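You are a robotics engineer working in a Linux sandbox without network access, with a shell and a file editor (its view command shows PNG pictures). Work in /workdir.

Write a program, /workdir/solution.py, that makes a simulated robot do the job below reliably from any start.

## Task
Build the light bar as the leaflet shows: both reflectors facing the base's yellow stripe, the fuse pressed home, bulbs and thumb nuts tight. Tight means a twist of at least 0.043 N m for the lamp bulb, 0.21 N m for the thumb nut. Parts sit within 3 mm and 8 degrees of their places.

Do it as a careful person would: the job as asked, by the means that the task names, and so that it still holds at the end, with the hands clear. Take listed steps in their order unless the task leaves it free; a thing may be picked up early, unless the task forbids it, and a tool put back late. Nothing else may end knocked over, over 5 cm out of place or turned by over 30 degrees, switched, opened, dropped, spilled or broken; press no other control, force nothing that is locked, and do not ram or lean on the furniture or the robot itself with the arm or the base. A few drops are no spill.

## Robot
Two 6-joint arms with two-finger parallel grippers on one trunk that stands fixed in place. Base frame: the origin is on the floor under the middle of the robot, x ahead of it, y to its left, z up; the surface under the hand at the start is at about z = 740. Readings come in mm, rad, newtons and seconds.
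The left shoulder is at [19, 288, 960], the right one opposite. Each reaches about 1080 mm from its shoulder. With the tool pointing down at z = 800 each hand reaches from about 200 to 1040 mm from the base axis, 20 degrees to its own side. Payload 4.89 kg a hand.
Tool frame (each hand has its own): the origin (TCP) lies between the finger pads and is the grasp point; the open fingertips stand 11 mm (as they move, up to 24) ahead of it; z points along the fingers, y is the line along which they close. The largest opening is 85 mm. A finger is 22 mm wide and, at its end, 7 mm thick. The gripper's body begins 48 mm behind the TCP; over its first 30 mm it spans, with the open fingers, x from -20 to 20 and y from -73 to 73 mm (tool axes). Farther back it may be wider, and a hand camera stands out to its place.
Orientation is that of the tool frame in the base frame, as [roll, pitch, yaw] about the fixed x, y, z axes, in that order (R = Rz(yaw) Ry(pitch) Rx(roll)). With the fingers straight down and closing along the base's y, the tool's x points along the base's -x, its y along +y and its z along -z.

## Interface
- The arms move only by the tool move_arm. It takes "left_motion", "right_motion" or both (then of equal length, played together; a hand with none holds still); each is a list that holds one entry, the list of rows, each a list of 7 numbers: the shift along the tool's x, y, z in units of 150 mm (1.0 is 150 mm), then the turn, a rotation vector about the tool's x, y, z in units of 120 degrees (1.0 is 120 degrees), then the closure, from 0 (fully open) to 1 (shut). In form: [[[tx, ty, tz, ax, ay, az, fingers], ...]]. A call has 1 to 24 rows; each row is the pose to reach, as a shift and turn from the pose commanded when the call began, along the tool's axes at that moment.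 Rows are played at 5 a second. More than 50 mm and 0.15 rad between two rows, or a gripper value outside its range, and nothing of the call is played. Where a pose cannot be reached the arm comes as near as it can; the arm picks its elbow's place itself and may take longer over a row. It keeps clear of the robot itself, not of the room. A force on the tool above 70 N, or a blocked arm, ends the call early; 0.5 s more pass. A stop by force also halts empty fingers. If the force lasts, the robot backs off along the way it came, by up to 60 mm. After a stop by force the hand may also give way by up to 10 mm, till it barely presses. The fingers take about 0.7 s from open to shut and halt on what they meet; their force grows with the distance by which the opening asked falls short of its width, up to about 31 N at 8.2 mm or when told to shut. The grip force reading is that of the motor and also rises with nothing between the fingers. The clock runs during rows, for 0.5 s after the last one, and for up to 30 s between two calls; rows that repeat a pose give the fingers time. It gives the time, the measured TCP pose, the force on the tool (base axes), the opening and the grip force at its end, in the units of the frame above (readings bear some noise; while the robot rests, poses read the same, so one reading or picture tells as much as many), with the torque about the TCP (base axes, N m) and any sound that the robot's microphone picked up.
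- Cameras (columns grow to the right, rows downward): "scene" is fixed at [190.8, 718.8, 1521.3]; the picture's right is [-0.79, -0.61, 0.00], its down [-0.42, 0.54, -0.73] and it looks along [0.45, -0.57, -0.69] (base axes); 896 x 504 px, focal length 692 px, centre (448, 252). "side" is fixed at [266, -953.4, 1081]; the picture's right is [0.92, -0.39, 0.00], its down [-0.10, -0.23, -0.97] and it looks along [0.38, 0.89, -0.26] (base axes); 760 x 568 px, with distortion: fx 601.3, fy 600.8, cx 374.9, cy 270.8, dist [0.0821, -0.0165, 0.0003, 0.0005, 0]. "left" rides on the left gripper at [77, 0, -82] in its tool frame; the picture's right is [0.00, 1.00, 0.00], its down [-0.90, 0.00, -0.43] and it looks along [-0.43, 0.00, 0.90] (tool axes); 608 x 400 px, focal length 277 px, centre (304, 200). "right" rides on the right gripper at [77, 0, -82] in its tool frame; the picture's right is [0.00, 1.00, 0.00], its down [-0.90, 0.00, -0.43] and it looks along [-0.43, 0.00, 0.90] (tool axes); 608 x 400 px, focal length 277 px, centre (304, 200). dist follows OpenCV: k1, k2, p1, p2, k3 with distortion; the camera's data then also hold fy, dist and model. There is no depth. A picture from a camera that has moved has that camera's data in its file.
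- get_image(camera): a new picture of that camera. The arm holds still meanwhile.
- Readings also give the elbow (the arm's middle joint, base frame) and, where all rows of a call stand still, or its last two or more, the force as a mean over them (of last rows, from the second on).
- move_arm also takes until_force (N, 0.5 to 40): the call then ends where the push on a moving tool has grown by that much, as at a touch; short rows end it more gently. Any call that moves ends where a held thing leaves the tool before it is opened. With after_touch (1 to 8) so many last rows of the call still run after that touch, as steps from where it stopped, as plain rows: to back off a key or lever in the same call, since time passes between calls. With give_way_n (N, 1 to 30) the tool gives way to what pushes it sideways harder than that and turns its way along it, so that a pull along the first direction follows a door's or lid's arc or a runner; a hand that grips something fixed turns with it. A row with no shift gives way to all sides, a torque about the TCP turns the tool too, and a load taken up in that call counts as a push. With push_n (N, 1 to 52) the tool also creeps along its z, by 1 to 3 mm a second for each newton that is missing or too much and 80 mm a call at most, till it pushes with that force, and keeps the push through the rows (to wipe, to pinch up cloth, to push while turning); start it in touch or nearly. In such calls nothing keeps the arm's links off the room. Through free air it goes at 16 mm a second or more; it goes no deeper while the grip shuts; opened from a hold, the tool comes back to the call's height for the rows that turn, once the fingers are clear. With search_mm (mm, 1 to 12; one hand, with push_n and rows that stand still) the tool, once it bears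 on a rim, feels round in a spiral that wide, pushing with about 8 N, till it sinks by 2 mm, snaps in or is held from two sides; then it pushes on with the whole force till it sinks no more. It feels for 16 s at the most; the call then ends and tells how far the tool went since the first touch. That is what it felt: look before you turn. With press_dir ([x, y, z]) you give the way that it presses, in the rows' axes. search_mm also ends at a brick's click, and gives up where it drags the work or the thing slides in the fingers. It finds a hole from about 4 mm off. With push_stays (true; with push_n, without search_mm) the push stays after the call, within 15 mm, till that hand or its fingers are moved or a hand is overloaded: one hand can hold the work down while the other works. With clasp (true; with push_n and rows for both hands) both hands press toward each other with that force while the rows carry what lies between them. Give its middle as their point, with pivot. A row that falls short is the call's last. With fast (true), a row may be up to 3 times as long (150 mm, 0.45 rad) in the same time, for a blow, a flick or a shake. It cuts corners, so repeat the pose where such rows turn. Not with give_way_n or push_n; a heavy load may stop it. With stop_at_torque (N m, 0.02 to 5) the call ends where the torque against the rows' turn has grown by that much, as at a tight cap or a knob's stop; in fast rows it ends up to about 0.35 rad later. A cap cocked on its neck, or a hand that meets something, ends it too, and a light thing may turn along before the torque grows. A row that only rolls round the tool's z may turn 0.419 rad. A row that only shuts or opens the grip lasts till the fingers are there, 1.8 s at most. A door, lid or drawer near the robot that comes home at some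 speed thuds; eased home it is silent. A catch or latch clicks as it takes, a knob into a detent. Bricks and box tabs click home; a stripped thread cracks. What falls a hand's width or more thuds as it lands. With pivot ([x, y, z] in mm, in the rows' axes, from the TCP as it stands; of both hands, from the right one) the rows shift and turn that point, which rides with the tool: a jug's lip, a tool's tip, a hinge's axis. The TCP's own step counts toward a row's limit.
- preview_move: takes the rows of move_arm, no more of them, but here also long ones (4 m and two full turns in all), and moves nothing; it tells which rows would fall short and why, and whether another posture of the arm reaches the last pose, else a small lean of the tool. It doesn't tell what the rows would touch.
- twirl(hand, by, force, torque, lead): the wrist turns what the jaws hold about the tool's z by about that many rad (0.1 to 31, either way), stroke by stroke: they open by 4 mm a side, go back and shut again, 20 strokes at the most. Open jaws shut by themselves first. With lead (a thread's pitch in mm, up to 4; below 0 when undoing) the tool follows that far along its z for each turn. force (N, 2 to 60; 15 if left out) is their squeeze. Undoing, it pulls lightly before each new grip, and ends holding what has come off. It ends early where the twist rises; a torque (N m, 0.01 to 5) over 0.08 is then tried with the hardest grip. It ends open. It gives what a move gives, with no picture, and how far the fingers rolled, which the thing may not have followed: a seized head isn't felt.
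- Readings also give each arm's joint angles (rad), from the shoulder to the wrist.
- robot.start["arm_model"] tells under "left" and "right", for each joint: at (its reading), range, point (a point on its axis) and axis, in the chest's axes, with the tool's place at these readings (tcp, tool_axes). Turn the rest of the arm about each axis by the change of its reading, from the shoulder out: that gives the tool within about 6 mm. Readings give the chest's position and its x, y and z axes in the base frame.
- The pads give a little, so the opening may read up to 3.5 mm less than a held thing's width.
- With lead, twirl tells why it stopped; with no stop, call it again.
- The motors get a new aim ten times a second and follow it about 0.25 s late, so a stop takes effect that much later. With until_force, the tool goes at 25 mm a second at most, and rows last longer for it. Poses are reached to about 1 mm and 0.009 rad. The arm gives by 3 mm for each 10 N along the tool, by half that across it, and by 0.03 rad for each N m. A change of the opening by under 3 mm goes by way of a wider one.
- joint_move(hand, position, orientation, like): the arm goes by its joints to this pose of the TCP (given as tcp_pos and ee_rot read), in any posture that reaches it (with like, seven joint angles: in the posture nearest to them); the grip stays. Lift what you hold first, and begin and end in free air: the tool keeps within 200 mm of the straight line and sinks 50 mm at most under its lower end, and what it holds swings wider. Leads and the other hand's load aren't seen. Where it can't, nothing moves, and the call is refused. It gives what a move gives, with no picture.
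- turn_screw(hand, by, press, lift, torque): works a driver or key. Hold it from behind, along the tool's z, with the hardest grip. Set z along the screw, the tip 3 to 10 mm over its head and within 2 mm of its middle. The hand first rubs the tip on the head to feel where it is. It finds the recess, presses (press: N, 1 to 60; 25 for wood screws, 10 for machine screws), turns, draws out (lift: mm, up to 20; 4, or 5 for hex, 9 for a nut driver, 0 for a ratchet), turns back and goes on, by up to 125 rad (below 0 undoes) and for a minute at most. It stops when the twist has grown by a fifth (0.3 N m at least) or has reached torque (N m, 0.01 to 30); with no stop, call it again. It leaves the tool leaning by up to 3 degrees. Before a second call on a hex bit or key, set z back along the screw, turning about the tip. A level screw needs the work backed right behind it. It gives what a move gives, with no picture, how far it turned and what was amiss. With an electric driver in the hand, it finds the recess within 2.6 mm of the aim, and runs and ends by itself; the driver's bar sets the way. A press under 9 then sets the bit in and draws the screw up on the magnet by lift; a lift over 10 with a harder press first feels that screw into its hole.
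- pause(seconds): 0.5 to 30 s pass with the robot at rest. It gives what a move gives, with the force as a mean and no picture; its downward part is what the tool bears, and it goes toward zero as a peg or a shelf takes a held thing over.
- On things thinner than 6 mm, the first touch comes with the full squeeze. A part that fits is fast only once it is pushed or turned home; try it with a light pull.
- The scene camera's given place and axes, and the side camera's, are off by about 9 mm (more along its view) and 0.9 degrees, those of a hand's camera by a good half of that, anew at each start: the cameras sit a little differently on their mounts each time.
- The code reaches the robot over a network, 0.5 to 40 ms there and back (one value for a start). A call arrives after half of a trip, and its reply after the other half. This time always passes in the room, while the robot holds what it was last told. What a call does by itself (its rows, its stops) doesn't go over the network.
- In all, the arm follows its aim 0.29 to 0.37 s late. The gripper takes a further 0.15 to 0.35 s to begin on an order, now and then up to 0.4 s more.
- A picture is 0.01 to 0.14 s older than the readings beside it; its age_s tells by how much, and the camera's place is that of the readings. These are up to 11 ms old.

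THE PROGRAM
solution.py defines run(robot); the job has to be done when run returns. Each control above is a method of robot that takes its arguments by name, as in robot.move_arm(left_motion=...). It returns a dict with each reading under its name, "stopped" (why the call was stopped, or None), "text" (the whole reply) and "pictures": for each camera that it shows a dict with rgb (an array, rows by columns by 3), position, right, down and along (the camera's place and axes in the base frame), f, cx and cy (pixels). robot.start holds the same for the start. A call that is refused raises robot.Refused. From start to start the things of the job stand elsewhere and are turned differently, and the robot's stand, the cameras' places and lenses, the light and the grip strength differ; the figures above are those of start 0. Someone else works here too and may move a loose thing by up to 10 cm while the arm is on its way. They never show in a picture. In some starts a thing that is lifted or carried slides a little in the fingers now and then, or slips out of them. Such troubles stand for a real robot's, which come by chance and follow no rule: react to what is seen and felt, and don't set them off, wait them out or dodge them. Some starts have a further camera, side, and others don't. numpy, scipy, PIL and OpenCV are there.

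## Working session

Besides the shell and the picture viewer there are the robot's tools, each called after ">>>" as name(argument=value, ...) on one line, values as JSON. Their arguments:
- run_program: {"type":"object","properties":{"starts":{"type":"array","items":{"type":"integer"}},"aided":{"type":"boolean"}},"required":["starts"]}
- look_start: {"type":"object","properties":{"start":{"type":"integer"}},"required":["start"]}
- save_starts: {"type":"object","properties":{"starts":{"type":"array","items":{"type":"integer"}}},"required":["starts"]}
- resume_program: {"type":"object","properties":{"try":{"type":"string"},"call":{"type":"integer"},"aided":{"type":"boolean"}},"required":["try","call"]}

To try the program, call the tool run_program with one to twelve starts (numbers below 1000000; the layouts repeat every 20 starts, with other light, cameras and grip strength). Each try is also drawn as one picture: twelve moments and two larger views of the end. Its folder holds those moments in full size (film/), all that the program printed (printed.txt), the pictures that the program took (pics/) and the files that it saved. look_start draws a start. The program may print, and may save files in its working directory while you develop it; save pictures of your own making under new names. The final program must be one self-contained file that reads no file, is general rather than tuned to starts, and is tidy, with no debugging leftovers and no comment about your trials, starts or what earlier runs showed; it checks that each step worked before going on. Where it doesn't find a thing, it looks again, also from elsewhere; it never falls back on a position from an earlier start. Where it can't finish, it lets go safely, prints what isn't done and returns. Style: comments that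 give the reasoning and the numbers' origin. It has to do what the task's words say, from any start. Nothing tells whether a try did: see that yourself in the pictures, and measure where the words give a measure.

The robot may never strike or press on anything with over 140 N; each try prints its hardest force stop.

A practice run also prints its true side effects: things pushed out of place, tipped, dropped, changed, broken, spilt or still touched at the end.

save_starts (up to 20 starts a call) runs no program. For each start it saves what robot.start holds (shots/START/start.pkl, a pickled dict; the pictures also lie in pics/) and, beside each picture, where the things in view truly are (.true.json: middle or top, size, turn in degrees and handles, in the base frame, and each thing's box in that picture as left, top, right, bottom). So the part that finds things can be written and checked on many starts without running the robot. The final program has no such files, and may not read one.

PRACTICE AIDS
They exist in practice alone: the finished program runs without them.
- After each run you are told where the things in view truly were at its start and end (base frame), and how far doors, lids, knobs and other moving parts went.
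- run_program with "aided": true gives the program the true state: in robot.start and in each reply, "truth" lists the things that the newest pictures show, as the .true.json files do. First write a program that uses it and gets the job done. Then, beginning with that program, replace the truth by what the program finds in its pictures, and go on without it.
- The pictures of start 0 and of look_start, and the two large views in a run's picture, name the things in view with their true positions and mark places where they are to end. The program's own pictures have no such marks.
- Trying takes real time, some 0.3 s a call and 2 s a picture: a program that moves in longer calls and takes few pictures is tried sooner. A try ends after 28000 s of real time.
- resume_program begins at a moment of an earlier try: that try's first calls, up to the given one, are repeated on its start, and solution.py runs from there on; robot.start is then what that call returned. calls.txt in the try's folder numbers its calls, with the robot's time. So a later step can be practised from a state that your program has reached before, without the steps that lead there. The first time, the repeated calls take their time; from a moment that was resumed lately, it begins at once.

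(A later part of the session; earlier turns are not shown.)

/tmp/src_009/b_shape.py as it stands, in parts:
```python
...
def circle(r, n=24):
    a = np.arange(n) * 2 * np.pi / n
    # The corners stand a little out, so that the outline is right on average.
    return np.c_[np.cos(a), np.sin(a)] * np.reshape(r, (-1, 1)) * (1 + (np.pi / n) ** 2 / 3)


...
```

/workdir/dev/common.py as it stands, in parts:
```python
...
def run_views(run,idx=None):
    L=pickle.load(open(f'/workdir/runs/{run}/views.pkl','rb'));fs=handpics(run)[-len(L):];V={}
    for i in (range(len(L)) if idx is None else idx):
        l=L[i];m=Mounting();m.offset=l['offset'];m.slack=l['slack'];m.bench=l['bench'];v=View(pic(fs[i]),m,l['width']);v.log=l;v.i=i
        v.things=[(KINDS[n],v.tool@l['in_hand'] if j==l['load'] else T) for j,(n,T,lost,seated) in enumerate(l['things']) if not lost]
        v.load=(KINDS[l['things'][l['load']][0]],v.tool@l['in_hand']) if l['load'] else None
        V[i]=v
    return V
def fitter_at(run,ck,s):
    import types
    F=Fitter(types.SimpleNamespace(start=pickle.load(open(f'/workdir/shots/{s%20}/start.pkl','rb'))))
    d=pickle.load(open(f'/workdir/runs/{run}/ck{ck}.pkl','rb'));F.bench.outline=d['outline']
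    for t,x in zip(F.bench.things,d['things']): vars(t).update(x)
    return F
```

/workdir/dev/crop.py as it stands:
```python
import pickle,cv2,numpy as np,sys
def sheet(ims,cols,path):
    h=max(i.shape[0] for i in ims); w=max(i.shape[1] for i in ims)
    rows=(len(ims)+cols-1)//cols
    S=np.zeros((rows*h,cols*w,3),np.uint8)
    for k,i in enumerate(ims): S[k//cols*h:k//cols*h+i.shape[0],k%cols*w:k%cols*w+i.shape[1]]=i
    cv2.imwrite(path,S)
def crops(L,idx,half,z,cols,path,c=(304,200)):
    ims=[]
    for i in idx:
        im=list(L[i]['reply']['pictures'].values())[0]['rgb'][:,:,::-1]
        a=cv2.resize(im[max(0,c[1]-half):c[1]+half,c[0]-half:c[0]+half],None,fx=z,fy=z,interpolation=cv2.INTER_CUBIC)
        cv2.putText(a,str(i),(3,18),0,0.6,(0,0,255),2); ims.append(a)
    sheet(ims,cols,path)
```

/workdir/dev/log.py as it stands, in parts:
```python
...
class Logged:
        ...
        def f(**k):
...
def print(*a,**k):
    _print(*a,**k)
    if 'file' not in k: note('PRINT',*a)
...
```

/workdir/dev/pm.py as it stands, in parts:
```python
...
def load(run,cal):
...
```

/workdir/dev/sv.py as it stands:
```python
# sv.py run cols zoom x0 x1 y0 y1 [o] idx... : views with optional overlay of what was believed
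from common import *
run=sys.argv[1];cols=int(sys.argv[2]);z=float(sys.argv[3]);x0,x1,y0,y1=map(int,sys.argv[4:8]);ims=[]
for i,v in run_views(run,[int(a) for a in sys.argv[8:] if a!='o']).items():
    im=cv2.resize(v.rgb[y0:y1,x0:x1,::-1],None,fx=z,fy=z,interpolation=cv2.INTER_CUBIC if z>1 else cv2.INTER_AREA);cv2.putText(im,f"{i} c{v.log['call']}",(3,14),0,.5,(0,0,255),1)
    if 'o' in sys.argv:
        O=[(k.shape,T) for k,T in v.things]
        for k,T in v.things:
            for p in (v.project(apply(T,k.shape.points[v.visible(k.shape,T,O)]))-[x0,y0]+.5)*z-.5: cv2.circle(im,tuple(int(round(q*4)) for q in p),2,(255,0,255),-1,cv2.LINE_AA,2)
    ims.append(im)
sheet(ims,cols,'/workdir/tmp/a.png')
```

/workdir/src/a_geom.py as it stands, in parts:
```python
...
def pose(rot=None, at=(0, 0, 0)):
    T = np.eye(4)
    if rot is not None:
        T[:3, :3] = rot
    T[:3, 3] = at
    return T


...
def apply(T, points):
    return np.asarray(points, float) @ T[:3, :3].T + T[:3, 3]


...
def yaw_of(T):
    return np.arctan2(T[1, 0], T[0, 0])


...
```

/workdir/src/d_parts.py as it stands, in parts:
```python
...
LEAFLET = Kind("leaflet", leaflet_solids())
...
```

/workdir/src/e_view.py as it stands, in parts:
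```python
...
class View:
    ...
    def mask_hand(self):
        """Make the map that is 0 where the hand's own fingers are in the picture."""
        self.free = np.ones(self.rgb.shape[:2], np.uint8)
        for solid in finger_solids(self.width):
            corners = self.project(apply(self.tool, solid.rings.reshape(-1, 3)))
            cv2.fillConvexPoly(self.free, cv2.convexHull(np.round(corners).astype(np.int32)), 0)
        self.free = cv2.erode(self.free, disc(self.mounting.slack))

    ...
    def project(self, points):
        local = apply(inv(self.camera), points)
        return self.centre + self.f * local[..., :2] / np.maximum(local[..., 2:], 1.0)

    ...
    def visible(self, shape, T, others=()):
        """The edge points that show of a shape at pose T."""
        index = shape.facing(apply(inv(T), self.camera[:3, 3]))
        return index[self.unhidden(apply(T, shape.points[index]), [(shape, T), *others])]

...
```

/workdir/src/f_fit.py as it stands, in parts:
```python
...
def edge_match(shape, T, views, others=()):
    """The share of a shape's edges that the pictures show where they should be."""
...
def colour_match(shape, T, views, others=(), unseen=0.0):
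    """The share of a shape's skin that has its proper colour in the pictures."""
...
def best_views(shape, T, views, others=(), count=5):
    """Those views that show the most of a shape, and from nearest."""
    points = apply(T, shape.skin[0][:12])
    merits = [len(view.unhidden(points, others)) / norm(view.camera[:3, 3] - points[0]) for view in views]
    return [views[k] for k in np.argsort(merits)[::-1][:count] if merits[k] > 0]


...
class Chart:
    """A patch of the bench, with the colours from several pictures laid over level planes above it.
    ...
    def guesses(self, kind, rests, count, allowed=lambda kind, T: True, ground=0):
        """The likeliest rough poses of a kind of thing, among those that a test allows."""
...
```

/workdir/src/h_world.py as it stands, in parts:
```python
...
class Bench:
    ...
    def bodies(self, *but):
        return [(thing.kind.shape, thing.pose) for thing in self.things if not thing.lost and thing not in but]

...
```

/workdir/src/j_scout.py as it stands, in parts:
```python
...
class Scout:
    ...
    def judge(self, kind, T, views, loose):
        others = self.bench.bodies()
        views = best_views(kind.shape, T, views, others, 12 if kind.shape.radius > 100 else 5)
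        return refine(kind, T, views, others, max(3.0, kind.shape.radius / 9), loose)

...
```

View /workdir/tmp/a.png

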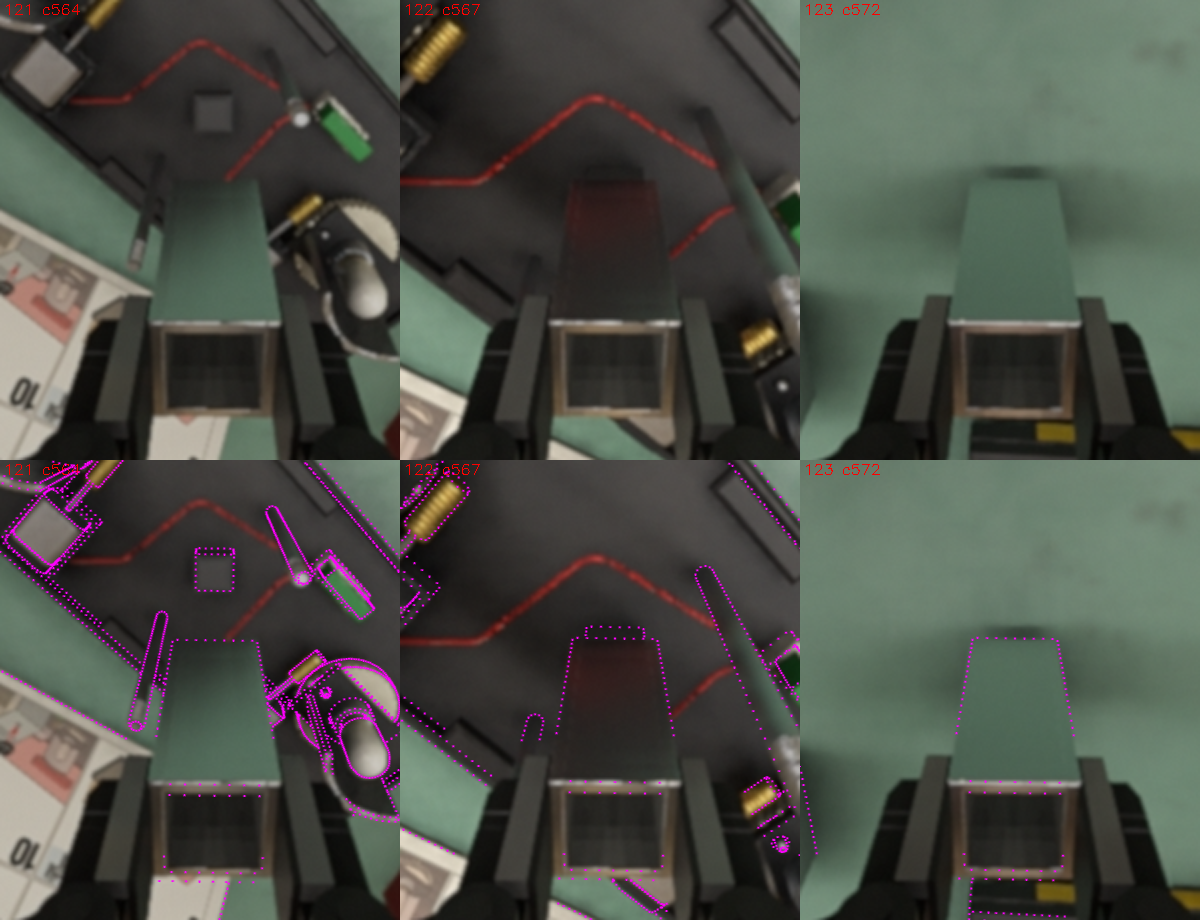

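```bash
cd /workdir/src; cat j_scout.py; sed -n 1,84p a_geom.py
```

```text
# ---------------------------------------------------------------------------
# Looking round
# ---------------------------------------------------------------------------

SURE, LIKELY = 0.42, 0.27  # matches above which a thing is there, and is worth a closer look


def footprint(shape, T):
    return cv2.convexHull(np.float32(apply(T, shape.corners)[:, :2]))


class Scout:
    """Finds the things with the hand cameras, which are far more exact than the fixed ones once calibrated."""

    HEIGHT = 1020  # for the tool while the bench is unknown: its tips then clear the leaflet, the tallest thing

    def __init__(self, pilot):
        self.pilot, self.bench = pilot, pilot.bench

    def picture(self, arm, T):
        self.pilot.travel(arm, T)
        if arm.closure and not arm.load:
            arm.fingers(OPEN)
        return arm.look()

    def gaze(self, arm, point, yaw, distance, lean=0.0):
        """The views, one or none, that an arm can get of a point with its camera on a given side."""
        T = tool_pose((0, 0, 0), yaw, lean)
        T = shift(*point - apply(T @ MOUNT, [0, 0, distance])) @ T
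        x, y = unit((arm.root - point)[:2])
        for angle in deg(np.arange(0, 44, 4)):  # far points are looked at aslant
            U = about(point, turn(-angle * y, angle * x)) @ T
            if arm.reaches(U):
                return [self.picture(arm, U)]
        return []

    def overview(self, arm, offset=(0, 0)):
        """Pictures of one half of the bench. Every place shows in several, in case something hides it."""
        views = []
        for x, y, yaw in ((-130, 90, 0), (-130, 330, 0), (-10, 430, 0), (-10, 220, 0),
                          (110, 220, 0), (130, 400, 0), (90, 400, -90), (-90, 330, -90)):
            x, y = self.bench.base.pose[:2, 3] + [x, arm.sign * y] + offset
            poses = (tool_pose((x - back, y, self.HEIGHT), arm.sign * deg(yaw), deg(-10 if yaw else back / 8 - 10))
                     for back in range(0, 300, 10))
            views += [self.picture(arm, T) for T in itertools.islice(filter(arm.reaches, poses), 1)]
        return views

    def close_ups(self, point, yaws=(0, -80, 80), distance=250):
        arm = min(self.pilot.arms, key=lambda arm: norm(arm.root - point) + 150 * (arm in self.pilot.parked))
        return [view for yaw in yaws for view in self.gaze(arm, point, deg(yaw), distance, deg(-10))]

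    def spot_base(self, views):
        """The base's rough pose, or None. Only the white socket tells one end from the other."""
        chart, socket = Chart(views, (350, -600), (1250, 600), 4), Shape(BASE_OUTLINE.solids[1:])
        poses = [fit(BASE_OUTLINE, T, views, reaches=(10, 6, 4, 3)) for T in chart.guesses(BASE, [0], 3)]
        poses = [T for T in poses if edge_match(BASE_OUTLINE, T, views) > 0.25]
        best = max(poses, key=lambda T: colour_match(socket, T, views), default=None)
        return best if poses and colour_match(socket, best, views) > 0.2 else None

    def find_base(self, arm):
        for x, y in ((690, 40), (600, 160), (720, -100), (740, 200)):
            base = self.spot_base([self.picture(arm, tool_pose((x, arm.sign * y, self.HEIGHT + 20), 0, deg(-8)))])
            if base is not None:
                return base
        raise Trouble("the base is not to be seen")

    def survey(self):
        """Calibrate both cameras on the base, and find everything on the bench."""
        bench, views = self.bench, []
        for arm in self.pilot.arms:
            if bench.base.lost:
                bench.place(bench.base, self.find_base(arm))
            own = self.overview(arm)
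            point = bench.base.pose[:3, 3] + [0, arm.sign * 75, FLOOR]
            for yaw, lean in ((-130, -10), (-75, 0), (0, 15), (0, -15), (90, 0), (165, -10)):
                own += self.gaze(arm, point, -arm.sign * deg(yaw), 260, deg(lean))
            bench.place(bench.base, calibrate(own, bench.base.pose))
            note("calibrated", arm.side, arm.mounting.offset[:3, 3], rotvec(arm.mounting.offset) * 1000, edge_match(BASE.shape, bench.base.pose, own))
            if edge_match(BASE.shape, bench.base.pose, own) < SURE:
                raise Trouble(f"the {arm.side} camera could not be calibrated")
            views += own
        middle = bench.base.pose[:2, 3]
        chart = Chart(views, middle - [400, 800], middle + [500, 800], 4)
        bench.outline = chart.outline()
        self.identify([bench.leaflet], chart)
        if bench.leaflet.lost:
            raise Trouble("the leaflet is not to be seen")
        self.search(views)

    def vacant(self, kind, T):
        """Whether a thing can lie there: on the bench or on the base, and not in another thing."""
        point = apply(T, kind.shape.middle)
        under = {thing.kind for thing in self.bench.things if not thing.lost
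                 and cv2.pointPolygonTest(footprint(thing.kind.shape, thing.pose), point[:2].tolist(), True) > 0}
        if BASE in under:
            return kind not in under and kind.bottom(T) > BENCH + FLOOR - 5
        if under:  # only what is small lies on top of other things
            return kind.shape.radius < 30 and not under & {kind, LEAFLET} and kind.bottom(T) > BENCH + 2 - 5 * (kind is FUSE)
        return kind.bottom(T) < BENCH + 8 and self.bench.inside(point) > 5

    def judge(self, kind, T, views, loose):
        others = self.bench.bodies()
        views = best_views(kind.shape, T, views, others, 12 if kind.shape.radius > 100 else 5)
        return refine(kind, T, views, others, max(3.0, kind.shape.radius / 9), loose)

    def identify(self, things, chart, any_way=False):
        """Find things on a chart. With any_way they may have fallen, as the fuse always has.
        Doubtful finds get a closer look."""
        doubts = []
        for kind in dict.fromkeys(thing.kind for thing in things):
            wanted = [thing for thing in things if thing.kind is kind]
            loose = kind is FUSE or (any_way and kind in PARTS)
            guesses = chart.guesses(kind, [0], 3 * len(wanted) + 2, self.vacant)
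            if loose:
                guesses += chart.guesses(kind, range(1, len(kind.rests)), 6, self.vacant)
            if loose and any_way:
                guesses += [thing.pose for thing in wanted if thing.pose is not None]
                for ground in (FLOOR, ROOF) if kind in (COVER, NUT) else (FLOOR,):
                    guesses += chart.guesses(kind, range(len(kind.rests)), 4, self.vacant, ground)
            finds = sorted((self.judge(kind, T, chart.views, loose) for T in guesses), key=lambda find: -find[1])
            note("finds", kind.name, [(T[:3, 3].round().tolist(), round(np.degrees(tilt_of(T))), round(float(m), 2)) for T, m in finds[:5]])
            for T, merit in finds:
                if wanted and merit > SURE and self.vacant(kind, T):
                    self.bench.place(wanted.pop(), T)
                elif wanted and merit > LIKELY:
                    doubts.append((wanted, kind, T, loose))
        for wanted, kind, T, loose in doubts:
            if wanted and kind is not LEAFLET and self.vacant(kind, T):
                T, merit = self.judge(kind, T, self.close_ups(apply(T, kind.shape.middle)), loose)
                note("doubt", kind.name, T[:3, 3], merit)
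                if merit > (SURE + LIKELY) / 2 and self.vacant(kind, T):
                    self.bench.place(wanted.pop(), T)

    def search(self, views=()):
        """Look for all that is missing: round its last place, and then over the whole bench, from new places each time."""
        bench = self.bench
        for thing in bench.missing():
            if thing.lost and thing.pose is not None:
                point = np.r_[thing.pose[:2, 3], BENCH]
                chart = Chart(self.close_ups(point, distance=330), point[:2] - 220, point[:2] + 220)
                self.identify(bench.missing(), chart, True)
        for offset in ((0, 0), (-60, 50), (40, -70)):
            if bench.missing():
                fresh = views or [view for arm in self.pilot.arms for view in self.overview(arm, offset)]
                self.identify(bench.missing(), Chart(fresh, bench.outline.min(0), bench.outline.max(0)), not views)
                views = ()


import itertools
import re
from collections import namedtuple
from contextlib import suppress
from functools import cache, cached_property

import cv2
import numpy as np
from scipy.spatial.transform import Rotation

# ---------------------------------------------------------------------------
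# Poses: 4 x 4 matrices, in mm and rad
# ---------------------------------------------------------------------------

deg = np.radians
norm = np.linalg.norm
EYE = np.eye(4)


def unit(v):
    return v / np.maximum(norm(v, axis=-1, keepdims=True), 1e-9)


def cross(a, b):
    """Of two single vectors; many times faster than numpy's."""
    return np.array([a[1] * b[2] - a[2] * b[1], a[2] * b[0] - a[0] * b[2], a[0] * b[1] - a[1] * b[0]])


def pose(rot=None, at=(0, 0, 0)):
    T = np.eye(4)
    if rot is not None:
        T[:3, :3] = rot
    T[:3, 3] = at
    return T


def shift(x=0.0, y=0.0, z=0.0):
    return pose(at=(x, y, z))


def turn(x=0.0, y=0.0, z=0.0):
    """The pose that turns by the rotation vector (x, y, z)."""
    return pose(cv2.Rodrigues(np.array([x, y, z], float))[0])


def inv(T):
    return pose(T[:3, :3].T, -T[:3, :3].T @ T[:3, 3])


def apply(T, points):
    return np.asarray(points, float) @ T[:3, :3].T + T[:3, 3]


def rotvec(T):
    return Rotation.from_matrix(T[:3, :3]).as_rotvec()


def yaw_of(T):
    return np.arctan2(T[1, 0], T[0, 0])


def tilt_of(T):
    return np.arccos(np.clip(T[2, 2], -1, 1))


def wrap(angle, period=2 * np.pi):
    return (angle + period / 2) % period - period / 2


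def about(point, T):
    """T carried out about a point instead of the origin."""
    return shift(*point) @ T @ shift(*-np.asarray(point, float))


def gap(A, B):
    """Distance and angle between two poses."""
    cosine = (np.sum(A[:3, :3] * B[:3, :3]) - 1) / 2
    return norm(A[:3, 3] - B[:3, 3]), np.arccos(np.clip(cosine, -1, 1))


def at_height(T, z):
    return shift(z=z - T[2, 3]) @ T
```

```bash
cd /workdir/runs; grep -B2 "slid?" 010_start*/log.txt | grep -v "^--" | sed 's/010_start//; s/.log.txt.## / /' | paste - - - | cut -c1-200; for s in 22 25 26; do echo "== $s"; grep -B6 -A8 "slipped out" 010_start$s/log.txt | cut -c1-260 | head -34; done
```

```text
20 view 86	20 held reflector [-0.61  0.05 -0.  ] 0.3	20 slid? [-2.08  0.16 -2.34] [ 0.   -0.89 -0.02] 0.57
21 view 86	21 held reflector [-0.43  0.04 -0.  ] 0.38	21 slid? [-0.32  0.06 -0.49] [-0.   -0.28 -0.4 ] 0.39
21 view 118	21 held mirror [ 0.14 -0.07 -0.  ] 0.26	21 slid? [ 1.38 -0.05 -1.6 ] [-0.    0.69  0.38] 0.3
21 view 124	21 held mirror [ 0.13 -0.04 -0.  ] 0.28	21 slid? [ 1.68 -0.08 -2.01] [0.   0.76 0.15] 0.31
21 view 153	21 held thumb nut [ 0.06  0.03 -0.  ] 0.39	21 slid? [ 0.35  0.05 -0.55] [0.  1.6 0. ] 0.41
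21 view 158	21 held thumb nut [ 0.2   0.04 -0.  ] 0.39	21 slid? [ 0.53  0.04 -0.47] [-0.    0.92  0.03] 0.42
22 view 88	22 held reflector [-0.69 -0.01 -0.  ] 0.35	22 slid? [-1.03  0.1  -3.41] [-0.01 -1.84 -0.3 ] 0.46
22 view 139	22 held red dome [ 0.   -0.04 -0.  ] 0.31	22 slid? [-1.07  0.32 -2.55] [-0.   -3.1  -0.11] 0.67
22 view 145	22 held amber dome [-0.2   0.19  0.  ] 0.21	22 slid? [ 0.13  0.1  -4.99] [ 0.   -0.76 -0.07] 0.58
22 view 161	22 held thumb nut [1.42 0.03 0.  ] 0.27	22 slid? [1.27 0.01 1.44] [-0.   0.1 -0. ] 0.43
23 view 31	23 held bush [-1.19  0.07 -0.  ] 0.46	23 slid? [-0.47  0.07 -1.37] [-0.   -3.15 -0.04] 0.48
23 view 43	23 held gear [-0.62 -0.02 -0.  ] 0.39	23 slid? [ 0.   -0.01 -0.83] [-0.   -0.17  0.32] 0.4
23 view 44	23 held gear [-0.06  0.01 -0.  ] 0.33	23 slid? [ 1.41  0.01 -1.64] [-0.   -0.67 -0.08] 0.34
23 view 66	23 held motor [-1.21 -0.06 -0.  ] 0.46	23 slid? [ 0.7  -0.03 -0.77] [-0.    0.6   0.24] 0.49
23 view 71	23 held bulb [-0.36  0.01  0.  ] 0.37	23 slid? [-0.65 -0.   -0.64] [ 0.   -4.05  0.05] 0.53
23 view 90	23 held reflector [-0.42  0.09 -0.  ] 0.38	23 slid? [-1.35  0.08  0.53] [ 0.   -1.11  0.08] 0.4
23 view 92	23 held reflector [ 0.06 -0.09 -0.  ] 0.4	23 slid? [ 1.2  -0.04 -1.27] [-0.    0.21 -0.19] 0.44
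23 view 101	23 held fuse [-0.77 -0.04 -0.  ] 0.4	23 slid? [-0.1   0.   -1.11] [-0.   -1.5  -0.15] 0.42
23 view 113	23 held fuse [-2.48  0.27 -0.  ] 0.44	23 slid? [ 1.33  0.24 -1.29] [ 0.03 -0.1   0.19] 0.63
23 view 122	23 held mirror [ 0.   -0.03 -0.  ] 0.2	23 slid? [ 1.6  -0.06 -2.04] [-0.    0.35  0.33] 0.26
23 view 128	23 held mirror [-0.04 -0.05 -0.  ] 0.22	23 slid? [ 1.12 -0.04 -1.61] [-0.    0.59  0.4 ] 0.25
23 view 133	23 held mirror [-0.64  0.    0.  ] 0.4	23 slid? [ 0.99  0.03 -2.4 ] [-0.    0.89  0.19] 0.46
23 view 134	23 held mirror [-0.15 -0.06 -0.  ] 0.2	23 slid? [ 1.2  -0.05 -1.82] [-0.    0.54  0.6 ] 0.23
23 view 140	23 held mirror [ 0.08 -0.05 -0.  ] 0.21	23 slid? [ 1.43 -0.06 -1.82] [0.   0.58 0.42] 0.24
23 view 146	23 held mirror [ 0.07 -0.03 -0.  ] 0.19	23 slid? [ 1.87 -0.06 -2.06] [0.   0.5  0.28] 0.23
23 view 179	23 held thumb nut [ 0.67 -0.01 -0.  ] 0.36	23 slid? [ 1.97  0.01 -1.35] [ 0.    1.24 -0.01] 0.42
24 view 73	24 held bulb [ 0.49  0.03 -0.  ] 0.39	24 slid? [-0.7   0.1   1.34] [-0.   -3.03 -0.01] 0.45
24 view 109	24 held mirror [-1.33 -0.11 -0.  ] 0.52	24 slid? [-0.32 -0.1  -1.82] [0.   0.38 0.28] 0.59
25 view 82	25 held bulb [ 0.21 -0.   -0.  ] 0.39	25 slid? [ 0.23 -0.04 -0.65] [ 0.   -2.45 -0.  ] 0.52
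25 view 128	25 held cover [ 0.67  0.03 -0.  ] 0.25	25 slid? [ 0.66  0.07 -6.83] [-0.01 -0.04 -0.06] 0.74
26 view 66	26 held motor [0.01 0.03 0.  ] 0.3	26 slid? [ 0.22  0.07 -1.13] [-0.    3.46 -0.02] 0.5
26 view 78	26 held bulb [-0.25 -0.   -0.  ] 0.28	26 slid? [-0.1   0.08 -1.09] [ 0.   -3.05 -0.  ] 0.47
26 view 79	26 held bulb [-0.15 -0.03 -0.  ] 0.39	26 slid? [ 0.01 -0.03 -0.22] [-0.    0.46  0.02] 0.45
26 view 91	26 held reflector [-0.89  0.09  0.  ] 0.29	26 slid? [-1.01  0.08 -5.72] [0.   0.36 0.06] 0.56
26 view 119	26 held mirror [ 0.04  0.16 -0.  ] 0.32	26 slid? [ 0.88  0.14 -1.26] [ 0.    0.15 -0.4 ] 0.34
26 view 153	26 held thumb nut [-0.19  0.08 -0.  ] 0.4	26 slid? [ 1.67  0.05 -2.65] [0.   0.51 0.04] 0.45
26 view 155	26 held thumb nut [-0.05  0.06 -0.  ] 0.37	26 slid? [ 0.39  0.06 -0.63] [-0.    1.49  0.05] 0.41
27 view 106	27 held mirror [ 0.1  -0.08 -0.  ] 0.34	27 slid? [ 0.87 -0.09 -1.1 ] [0.   0.2  0.04] 0.36
28 view 93	28 held fuse [-2.18 -0.34 -0.  ] 0.56	28 slid? [-2.6  -0.37 -0.15] [ 0.02 -2.35  0.55] 0.6
30 view 114	30 held fuse [-1.05  0.03 -0.  ] 0.6	30 slid? [ 1.89  0.03 -0.55] [-0.    6.7   0.05] 0.63
31 view 73	31 held bulb [-0.15 -0.02 -0.  ] 0.34	31 slid? [-0.43 -0.02 -0.18] [-0.   -3.34 -0.05] 0.49
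31 view 74	31 held bulb [ 0.15 -0.03  0.  ] 0.35	31 slid? [-0.52 -0.08  1.42] [-0.    1.2   0.04] 0.43
31 view 101	31 held fuse [-2.13 -0.12 -0.  ] 0.62	31 slid? [-0.84 -0.13 -0.31] [-0.    0.03  0.18] 0.65
31 view 114	31 held mirror [ 0.14  0.04 -0.  ] 0.31	31 slid? [ 1.18  0.07 -1.37] [-0.    0.16 -0.26] 0.33
31 view 120	31 held red dome [ 0.19 -0.05 -0.  ] 0.38	31 slid? [ 1.01  0.25 -0.83] [-0.    0.09 -0.1 ] 0.54
31 view 147	31 held thumb nut [-0.33  0.03 -0.  ] 0.37	31 slid? [ 1.79  0.05 -3.16] [0.   0.65 0.05] 0.44
31 view 149	31 held thumb nut [-0.03 -0.01 -0.  ] 0.36	31 slid? [ 0.76  0.02 -1.11] [ 0.    1.1  -0.01] 0.41
== 22
## gripped 12.2 12
580 pause {'seconds': 0.5} 
581 get_image {'camera': 'left'} {'taken': ''}
## view 119
582 move_arm left 20  t=1098.1 [938.2, 216.5, 980.2] [-3.14, 0.168, 2.227] F [0.5, 0.3, -1.0] M [-0.08, 0.06, -0.02] w 0.0 24.8 stopped in row 9 (left hand): the held thing left the tool; the commanded pose is now the measured one  {'stopped in row 9 (left han
#T lens dome (972.0, 232.0, 794.0) 133.0 0 (740.0, 848.0)
## PRINT Trying again: the red dome has slipped out of the fingers.
583 pause {'seconds': 1.0} 
584 move_arm left 2  t=1101.3 [938.0, 216.0, 981.1] [3.14, 0.171, 2.228] F [0.6, 0.2, 0.5] M [-0.02, 0.02, -0.02] w 31.8 0.1   
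585 move_arm left 7  t=1103.5 [929.6, 218.3, 1029.1] [3.14, 0.171, 2.228] F [-0.1, -0.6, 1.2] M [-0.01, 0.01, 0.02] w 31.8 0.0   
586 move_arm left 1  t=1104.4 [927.7, 218.3, 1024.9] [3.14, 0.171, 2.228] F [0.3, -0.1, 0.5] M [0.0, -0.01, 0.01] w 31.8 0.0   
## ===== red dome 1
587 move_arm left 12  t=1107.5 [887.8, 216.7, 957.8] [-3.11, -0.046, 3.138] F [0.0, 0.6, 0.7] M [-0.02, -0.01, -0.02] w 31.8 0.0   
588 move_arm left 2  t=1109.5 [887.8, 216.6, 957.8] [-3.11, -0.046, 3.136] F [0.8, -0.8, -0.4] M [0.03, 0.0, -0.03] w 85.4 0.1   
589 pause {'seconds': 0.5} 
--
## gripped 11.7 12
613 pause {'seconds': 0.5} 
614 get_image {'camera': 'left'} {'taken': ''}
## view 125
615 move_arm left 22  t=1154.2 [919.9, 172.6, 1001.2] [-3.073, 0.178, 3.042] F [0.6, 0.3, 0.0] M [-0.11, 0.04, -0.03] w 0.1 24.6 stopped in row 14 (left hand): the held thing left the tool; the commanded pose is now the measured one heard: thud {'heard': 'thud
#T lens dome (979.0, 212.0, 794.0) 147.0 0 (740.0, 848.0)
## PRINT Trying again: the red dome has slipped out of the fingers.
616 pause {'seconds': 1.0} 
617 move_arm left 2  t=1157.5 [920.6, 172.0, 1002.4] [-3.072, 0.181, 3.03] F [-0.3, 0.2, -0.2] M [-0.01, -0.03, 0.0] w 31.8 0.1   
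618 move_arm left 8  t=1159.8 [920.5, 171.2, 1048.4] [-3.072, 0.181, 3.03] F [-0.2, 0.4, 0.3] M [-0.01, 0.02, 0.01] w 31.8 0.0   
## ===== red dome 2
619 move_arm left 9  t=1162.4 [855.5, 168.9, 963.0] [-3.126, -0.106, 3.138] F [0.2, -0.7, 1.4] M [0.01, -0.03, 0.01] w 31.8 0.2   
620 move_arm left 1  t=1163.4 [857.0, 172.9, 960.7] [-3.115, -0.11, 3.138] F [-0.3, -0.1, 1.1] M [0.0, -0.03, -0.01] w 31.8 0.1   
621 move_arm left 2  t=1165.1 [857.2, 172.7, 960.8] [-3.114, -0.11, 3.138] F [0.4, 0.2, -0.1] M [0.01, -0.01, 0.02] w 85.2 0.0   
622 pause {'seconds': 0.5} 
--
643 get_image {'camera': 'left'} {'taken': ''}
## view 131
== 25
## gripped 30.0 30
283 pause {'seconds': 0.5} 
284 get_image {'camera': 'left'} {'taken': ''}
## view 64
285 move_arm left 22  t=484.3 [722.7, 538.4, 794.0] [-3.108, -0.145, -2.156] F [-1.0, 0.7, -0.3] M [-0.04, -0.03, 0.02] w 0.1 27.7 stopped in row 8 (left hand): the held thing left the tool; the commanded pose is now the measured one  {'stopped in row 8 (left 
#T worm motor (727.0, 573.0, 749.0) 76.0 0 (740.0, 759.0)
## PRINT Trying again: the motor has slipped out of the fingers.
286 pause {'seconds': 1.0} 
287 move_arm left 2  t=487.5 [721.6, 539.4, 794.2] [-3.108, -0.145, -2.145] F [0.9, -0.6, -0.2] M [-0.02, 0.01, 0.01] w 38.9 0.1   
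288 move_arm left 16  t=491.4 [723.1, 539.9, 904.7] [-3.108, -0.145, -2.145] F [0.0, 0.7, -0.1] M [-0.01, 0.03, -0.01] w 38.9 0.0   
## ===== motor 1
289 move_arm left 13  t=494.8 [711.7, 525.7, 964.4] [-3.138, -0.18, -3.14] F [0.9, -0.1, -0.1] M [0.03, 0.03, -0.01] w 38.9 0.0   
290 move_arm left 2  t=496.7 [711.7, 525.7, 964.4] [-3.138, -0.18, -3.14] F [-0.3, -1.0, -0.5] M [0.0, 0.05, 0.02] w 84.8 0.1   
291 pause {'seconds': 0.5} 
292 get_image {'camera': 'left'} {'taken': ''}
--
468 move_arm left 2  t=885.7 [660.8, 330.8, 767.0] [-3.14, -0.7, -1.461] F [-0.6, 0.4, 0.0] M [-0.01, 0.01, 0.02] w 28.6 36.7   
## gripped 28.6 29
469 pause {'seconds': 0.5} 
470 get_image {'camera': 'left'} {'taken': ''}
## view 101
471 move_arm left 22  t=891.9 [711.2, 211.6, 818.2] [-2.533, 0.276, -2.489] F [0.1, -0.2, 0.3] M [0.03, -0.03, 0.01] w 0.1 29.4 stopped in row 22 (left hand): the held thing left the tool; the commanded pose is now the measured one  {'stopped in row 22 (left h
## PRINT Trying again: the fuse has slipped out of the fingers.
472 pause {'seconds': 1.0} 
473 move_arm left 2  t=895.1 [711.2, 212.4, 818.1] [-2.531, 0.271, -2.486] F [0.7, 1.2, 0.1] M [0.02, 0.02, -0.01] w 38.8 0.1   
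474 move_arm left 15  t=898.9 [711.6, 213.8, 918.0] [-2.531, 0.271, -2.486] F [-0.2, -0.7, 0.3] M [0.01, 0.0, 0.0] w 38.8 0.0   
## ===== fuse 1
475 move_arm left 13  t=902.2 [694.3, 190.7, 963.3] [-3.135, -0.173, 3.14] F [0.2, 0.1, 0.8] M [0.01, -0.02, -0.01] w 38.8 0.0   
476 move_arm left 2  t=904.4 [694.2, 190.6, 963.3] [-3.135, -0.173, 3.14] F [0.4, -0.2, -0.1] M [0.0, 0.02, 0.02] w 85.4 0.0   
477 pause {'seconds': 0.5} 
478 get_image {'camera': 'left'} {'taken': ''}
== 26
## gripped 29.9 30
221 pause {'seconds': 0.5} 
222 get_image {'camera': 'left'} {'taken': ''}
## view 54
223 move_arm left 22  t=371.6 [822.9, 424.1, 871.5] [-3.14, -0.002, 1.546] F [-0.8, -0.5, -0.9] M [0.0, 0.0, 0.0] w 0.0 22.0 stopped in row 8 (left hand): the held thing left the tool; the commanded pose is now the measured one  {'stopped in row 8 (left hand)'
#T worm motor (841.0, 434.0, 749.0) 86.0 0 (740.0, 759.0)
## PRINT Trying again: the motor has slipped out of the fingers.
224 pause {'seconds': 1.0} 
225 move_arm left 2  t=374.7 [822.9, 424.1, 872.6] [-3.142, -0.003, 1.545] F [-0.5, 0.4, -0.6] M [0.05, 0.01, 0.02] w 38.9 0.0   
226 move_arm left 9  t=377.2 [823.4, 423.7, 918.0] [-3.142, -0.003, 1.545] F [0.7, -0.6, -0.7] M [0.01, 0.0, 0.03] w 38.9 0.1   
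## ===== motor 1
227 move_arm left 17  t=381.3 [814.9, 423.9, 964.1] [3.14, -0.173, 3.138] F [0.6, -0.1, 0.1] M [-0.02, -0.01, 0.01] w 38.9 0.0   
228 move_arm left 2  t=382.9 [814.9, 423.9, 964.1] [3.14, -0.173, 3.138] F [0.3, -0.6, 0.5] M [0.02, 0.01, 0.04] w 84.9 0.0   
229 pause {'seconds': 0.5} 
230 get_image {'camera': 'left'} {'taken': ''}
```

```bash
cd /workdir/dev; grep -A14 "fuse has slipped" ../runs/010_start25/log.txt | grep "##" | cut -c1-300; grep "finds fuse" ../runs/010_start25/log.txt | cut -c1-300; grep -E "^##" ../runs/010_start29/log.txt | grep -v view | cut -c1-400;  python sv.py 010_start25 2 1 0 608 0 400 100 102 103 104
```

```text
## PRINT Trying again: the fuse has slipped out of the fingers.
## ===== fuse 1
## view 102
## view 103
## finds fuse [([665.0, 293.0, 745.0], 90, 0.7), ([665.0, 293.0, 745.0], 91, 0.62), ([666.0, 294.0, 751.0], 105, 0.39), ([661.0, 332.0, 745.0], 90, 0.38), ([662.0, 329.0, 741.0], 65, 0.38)]
## finds fuse [([707.0, 188.0, 754.0], 90, 0.58), ([745.0, 186.0, 754.0], 90, 0.42), ([724.0, 187.0, 740.0], 0, 0.32), ([722.0, 188.0, 769.0], 180, 0.2), ([743.0, 199.0, 754.0], 90, 0.13)]
## calibrated left [-0.76 -0.5  -2.1 ] [ 1.22  2.54 -3.7 ] 0.7537213348600427
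## calibrated right [-5.3   5.96  3.81] [4.66 8.88 4.62] 0.7735607582884566
## finds leaflet [([800.0, -122.0, 740.0], 0, 0.26), ([988.0, -313.0, 740.0], 0, 0.08), ([836.0, -232.0, 740.0], 0, 0.05), ([835.0, -206.0, 740.0], 0, 0.05), ([818.0, -168.0, 740.0], 0, 0.05)]
## PRINT Stopping: the leaflet is not to be seen.
## checkpoint 93
## PRINT Not fitted: bush, bush, gear, gear, motor, motor, bulb, bulb, reflector, reflector, fuse, mirror, red dome, amber dome, cover, thumb nut, thumb nut.
## PRINT real 164 cpu 12 MB 167
```

View /workdir/tmp/a.png

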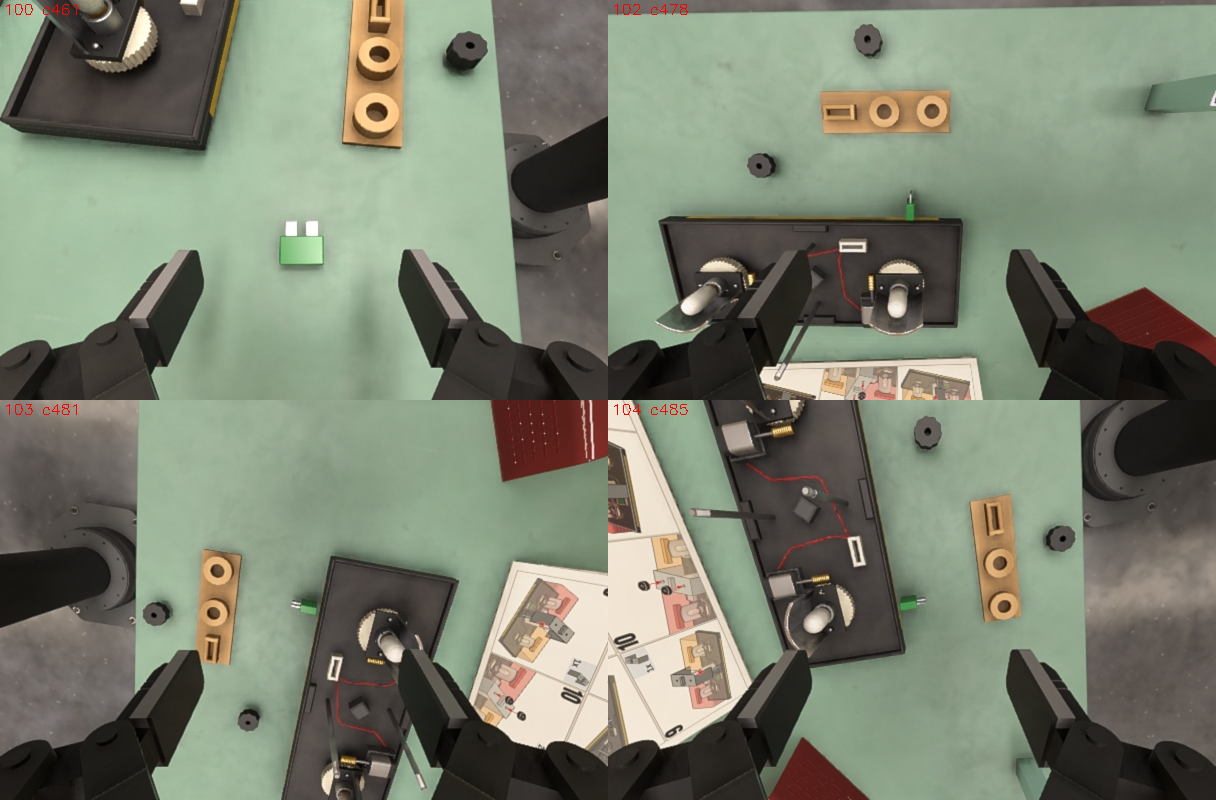

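```bash
cd /workdir/dev; grep -h "finds leaflet" ../runs/010_start*/log.txt | cut -c1-110; grep -h "finds mirror" ../runs/010_start*/log.txt | cut -c1-150;  grep -h "doubt" ../runs/010_start*/log.txt | cut -c1-150; cat > l1.py <<'E'
from common import *
run=sys.argv[1]
V=run_views(run);views=[v for i,v in V.items() if 0<i<29]
F=fitter_at(run,int(sorted(glob.glob(f'/workdir/runs/{run}/ck*.pkl'),key=lambda f:int(f.split('/ck')[1][:-4]))[0].split('/ck')[1][:-4]),int(run.split('start')[1]))
d=pickle.load(open(glob.glob(f'/workdir/runs/{run}/ck*.pkl')[0],'rb'))
for v in views:
    v.mounting.offset=d['arms'][v.log['side']=='right']['m']['offset'];v.mounting.slack=3;v.mask_hand()
b=F.bench
for t in b.things[1:]: t.lost=True
middle=b.base.pose[:2,3]
chart=Chart(views, middle - [400, 800], middle + [500, 800], 4)
G=chart.guesses(LEAFLET,[0],5,F.scout.vacant)
R=[F.scout.judge(LEAFLET,T,views,False) for T in G]
for T,(U,m) in zip(G,R): print(T[:2,3],np.degrees(yaw_of(T)),U[:2,3],np.degrees(yaw_of(U)),m,edge_match(LEAFLET.shape,U,views,b.bodies()),colour_match(LEAFLET.shape,U,views,b.bodies()))
T=max(R,key=lambda r:r[1])[0];ims=[]
for v in best_views(LEAFLET.shape,T,views,(),4):
    im=v.rgb[:,:,::-1].copy()
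    for p in v.project(apply(T,LEAFLET.shape.points[v.visible(LEAFLET.shape,T)])): cv2.circle(im,tuple(int(q) for q in p),1,(255,0,255),-1)
    ims.append(im)
sheet(ims,2,'/workdir/tmp/a.png')
E
python l1.py 010_start29
```

```text
## finds leaflet [([854.0, -14.0, 740.0], 0, 0.82), ([854.0, 14.0, 740.0], 0, 0.56), ([837.0, -80.0, 740.0], 0
## finds leaflet [([893.0, -120.0, 740.0], 0, 0.78), ([893.0, -121.0, 740.0], 0, 0.77), ([897.0, -85.0, 740.0]
## finds leaflet [([929.0, -103.0, 740.0], 0, 0.78), ([929.0, -103.0, 740.0], 0, 0.78), ([902.0, -87.0, 740.0]
## finds leaflet [([940.0, -176.0, 740.0], 0, 0.81), ([940.0, -176.0, 740.0], 0, 0.79), ([935.0, -143.0, 740.0
## finds leaflet [([961.0, 5.0, 740.0], 0, 0.81), ([961.0, 5.0, 740.0], 0, 0.81), ([952.0, 28.0, 740.0], 0, 0.
## finds leaflet [([955.0, 66.0, 740.0], 0, 0.8), ([955.0, 66.0, 740.0], 0, 0.8), ([952.0, 119.0, 740.0], 0, 0
## finds leaflet [([913.0, 45.0, 740.0], 0, 0.77), ([917.0, 88.0, 740.0], 0, 0.4), ([913.0, 76.0, 740.0], 0, 0
## finds leaflet [([798.0, -50.0, 740.0], 0, 0.82), ([798.0, -49.0, 740.0], 0, 0.81), ([785.0, -5.0, 740.0], 0
## finds leaflet [([950.0, -54.0, 740.0], 0, 0.77), ([947.0, -46.0, 740.0], 0, 0.31), ([943.0, 7.0, 740.0], 0,
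## finds leaflet [([800.0, -122.0, 740.0], 0, 0.26), ([988.0, -313.0, 740.0], 0, 0.08), ([836.0, -232.0, 740.0
## finds leaflet [([939.0, -36.0, 740.0], 0, 0.82), ([932.0, -47.0, 740.0], 0, 0.28), ([923.0, -4.0, 740.0], 0
## finds leaflet [([855.0, 103.0, 740.0], 0, 0.82), ([855.0, 104.0, 740.0], 0, 0.82), ([855.0, 104.0, 740.0], 
## finds mirror [([713.0, 202.0, 740.0], 0, 0.7), ([711.0, 200.0, 740.0], 0, 0.12), ([431.0, -244.0, 740.0], 0, 0.05), ([431.0, 64.0, 740.0], 0, 0.04)
## finds mirror [([606.0, -160.0, 740.0], 0, 0.48), ([607.0, -160.0, 740.0], 0, 0.1), ([478.0, -360.0, 740.0], 0, 0.06), ([477.0, -49.0, 740.0], 0, 0.
## finds mirror [([605.0, -159.0, 740.0], 0, 0.5), ([605.0, -159.0, 740.0], 0, 0.5), ([788.0, -200.0, 767.0], 90, 0.2), ([618.0, -126.0, 753.0], 90, 0
## finds mirror [([549.0, 298.0, 740.0], 0, 0.68), ([550.0, 299.0, 740.0], 0, 0.23), ([1172.0, 503.0, 740.0], 0, 0.03), ([527.0, -317.0, 740.0], 0, 0.
## finds mirror [([623.0, 183.0, 740.0], 0, 0.66), ([624.0, 183.0, 740.0], 0, 0.15), ([533.0, -722.0, 740.0], 0, 0.11), ([531.0, -717.0, 740.0], 0, 0.
## finds mirror [([549.0, 166.0, 740.0], 0, 0.6), ([550.0, 167.0, 740.0], 0, 0.17), ([529.0, -317.0, 740.0], 0, 0.09), ([530.0, -132.0, 740.0], 0, 0.0
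## finds mirror [([609.0, 456.0, 740.0], 0, 0.62), ([610.0, 455.0, 740.0], 0, 0.16), ([529.0, -308.0, 740.0], 0, 0.05), ([530.0, 8.0, 740.0], 0, 0.04)
## finds mirror [([575.0, 181.0, 740.0], 0, 0.57), ([576.0, 181.0, 740.0], 0, 0.07), ([479.0, -242.0, 740.0], 0, 0.05), ([477.0, 222.0, 740.0], 0, 0.0
## finds mirror [([524.0, -119.0, 740.0], 0, 0.6), ([525.0, -119.0, 740.0], 0, 0.13), ([380.0, 39.0, 740.0], 0, 0.04), ([380.0, -137.0, 740.0], 0, 0.0
## finds mirror [([699.0, 479.0, 740.0], 0, 0.63), ([700.0, 479.0, 740.0], 0, 0.1), ([610.0, 653.0, 740.0], 0, 0.1), ([530.0, -307.0, 740.0], 0, 0.05)
## finds mirror [([877.0, 114.0, 740.0], 0, 0.69), ([876.0, 113.0, 740.0], 0, 0.19), ([529.0, -191.0, 740.0], 0, 0.05), ([530.0, -188.0, 740.0], 0, 0.
## finds mirror [([567.0, 325.0, 740.0], 0, 0.55), ([429.0, -554.0, 740.0], 0, 0.13), ([566.0, 326.0, 740.0], 0, 0.09), ([430.0, 140.0, 740.0], 0, 0.0
## finds mirror [([567.0, 325.0, 740.0], 0, 0.57), ([567.0, 325.0, 740.0], 0, 0.57), ([654.0, 112.0, 754.0], 0, 0.15), ([728.0, 157.0, 754.0], 0, 0.12
[ 834.89 -206.35] 29.999999999999996 [ 834.84 -206.1 ] 30.108994471094398 0.04788195174218032 0.05891034933161015 0.6206575081677634
[ 822.31 -163.06] 18.0 [ 817.61 -167.91] 16.623197326664222 0.04513690919226118 0.06607043995037329 0.5144910987030016
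[ 813.92 -130.41] 6.000000000000001 [ 799.93 -122.34] 1.8445350437450738 0.25530776499065166 0.2994842119507428 0.5390963473415341
[ 979.8 -324.3] 84.0 [ 988.21 -313.46] 87.35670838649415 0.08349054785681756 0.11837247317500975 0.5004456529035288
[ 835.3  -231.43] 42.0 [ 835.52 -231.52] 42.12753567770179 0.05203510921539691 0.06906644155678733 0.5919870819985432
```

View /workdir/tmp/a.png

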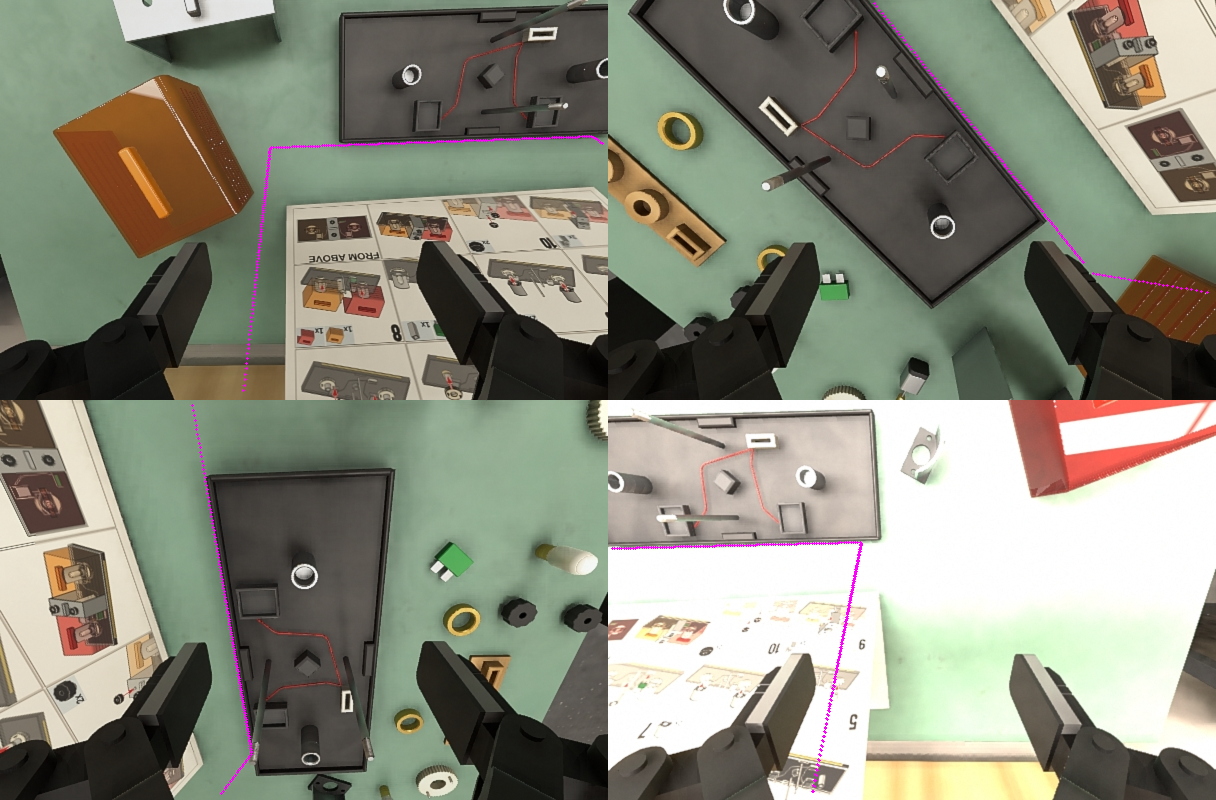

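```bash
cd /workdir/dev; python sv.py 010_start29 5 0.42 0 608 0 400 $(seq 0 28)
```

```text
(no output)
```

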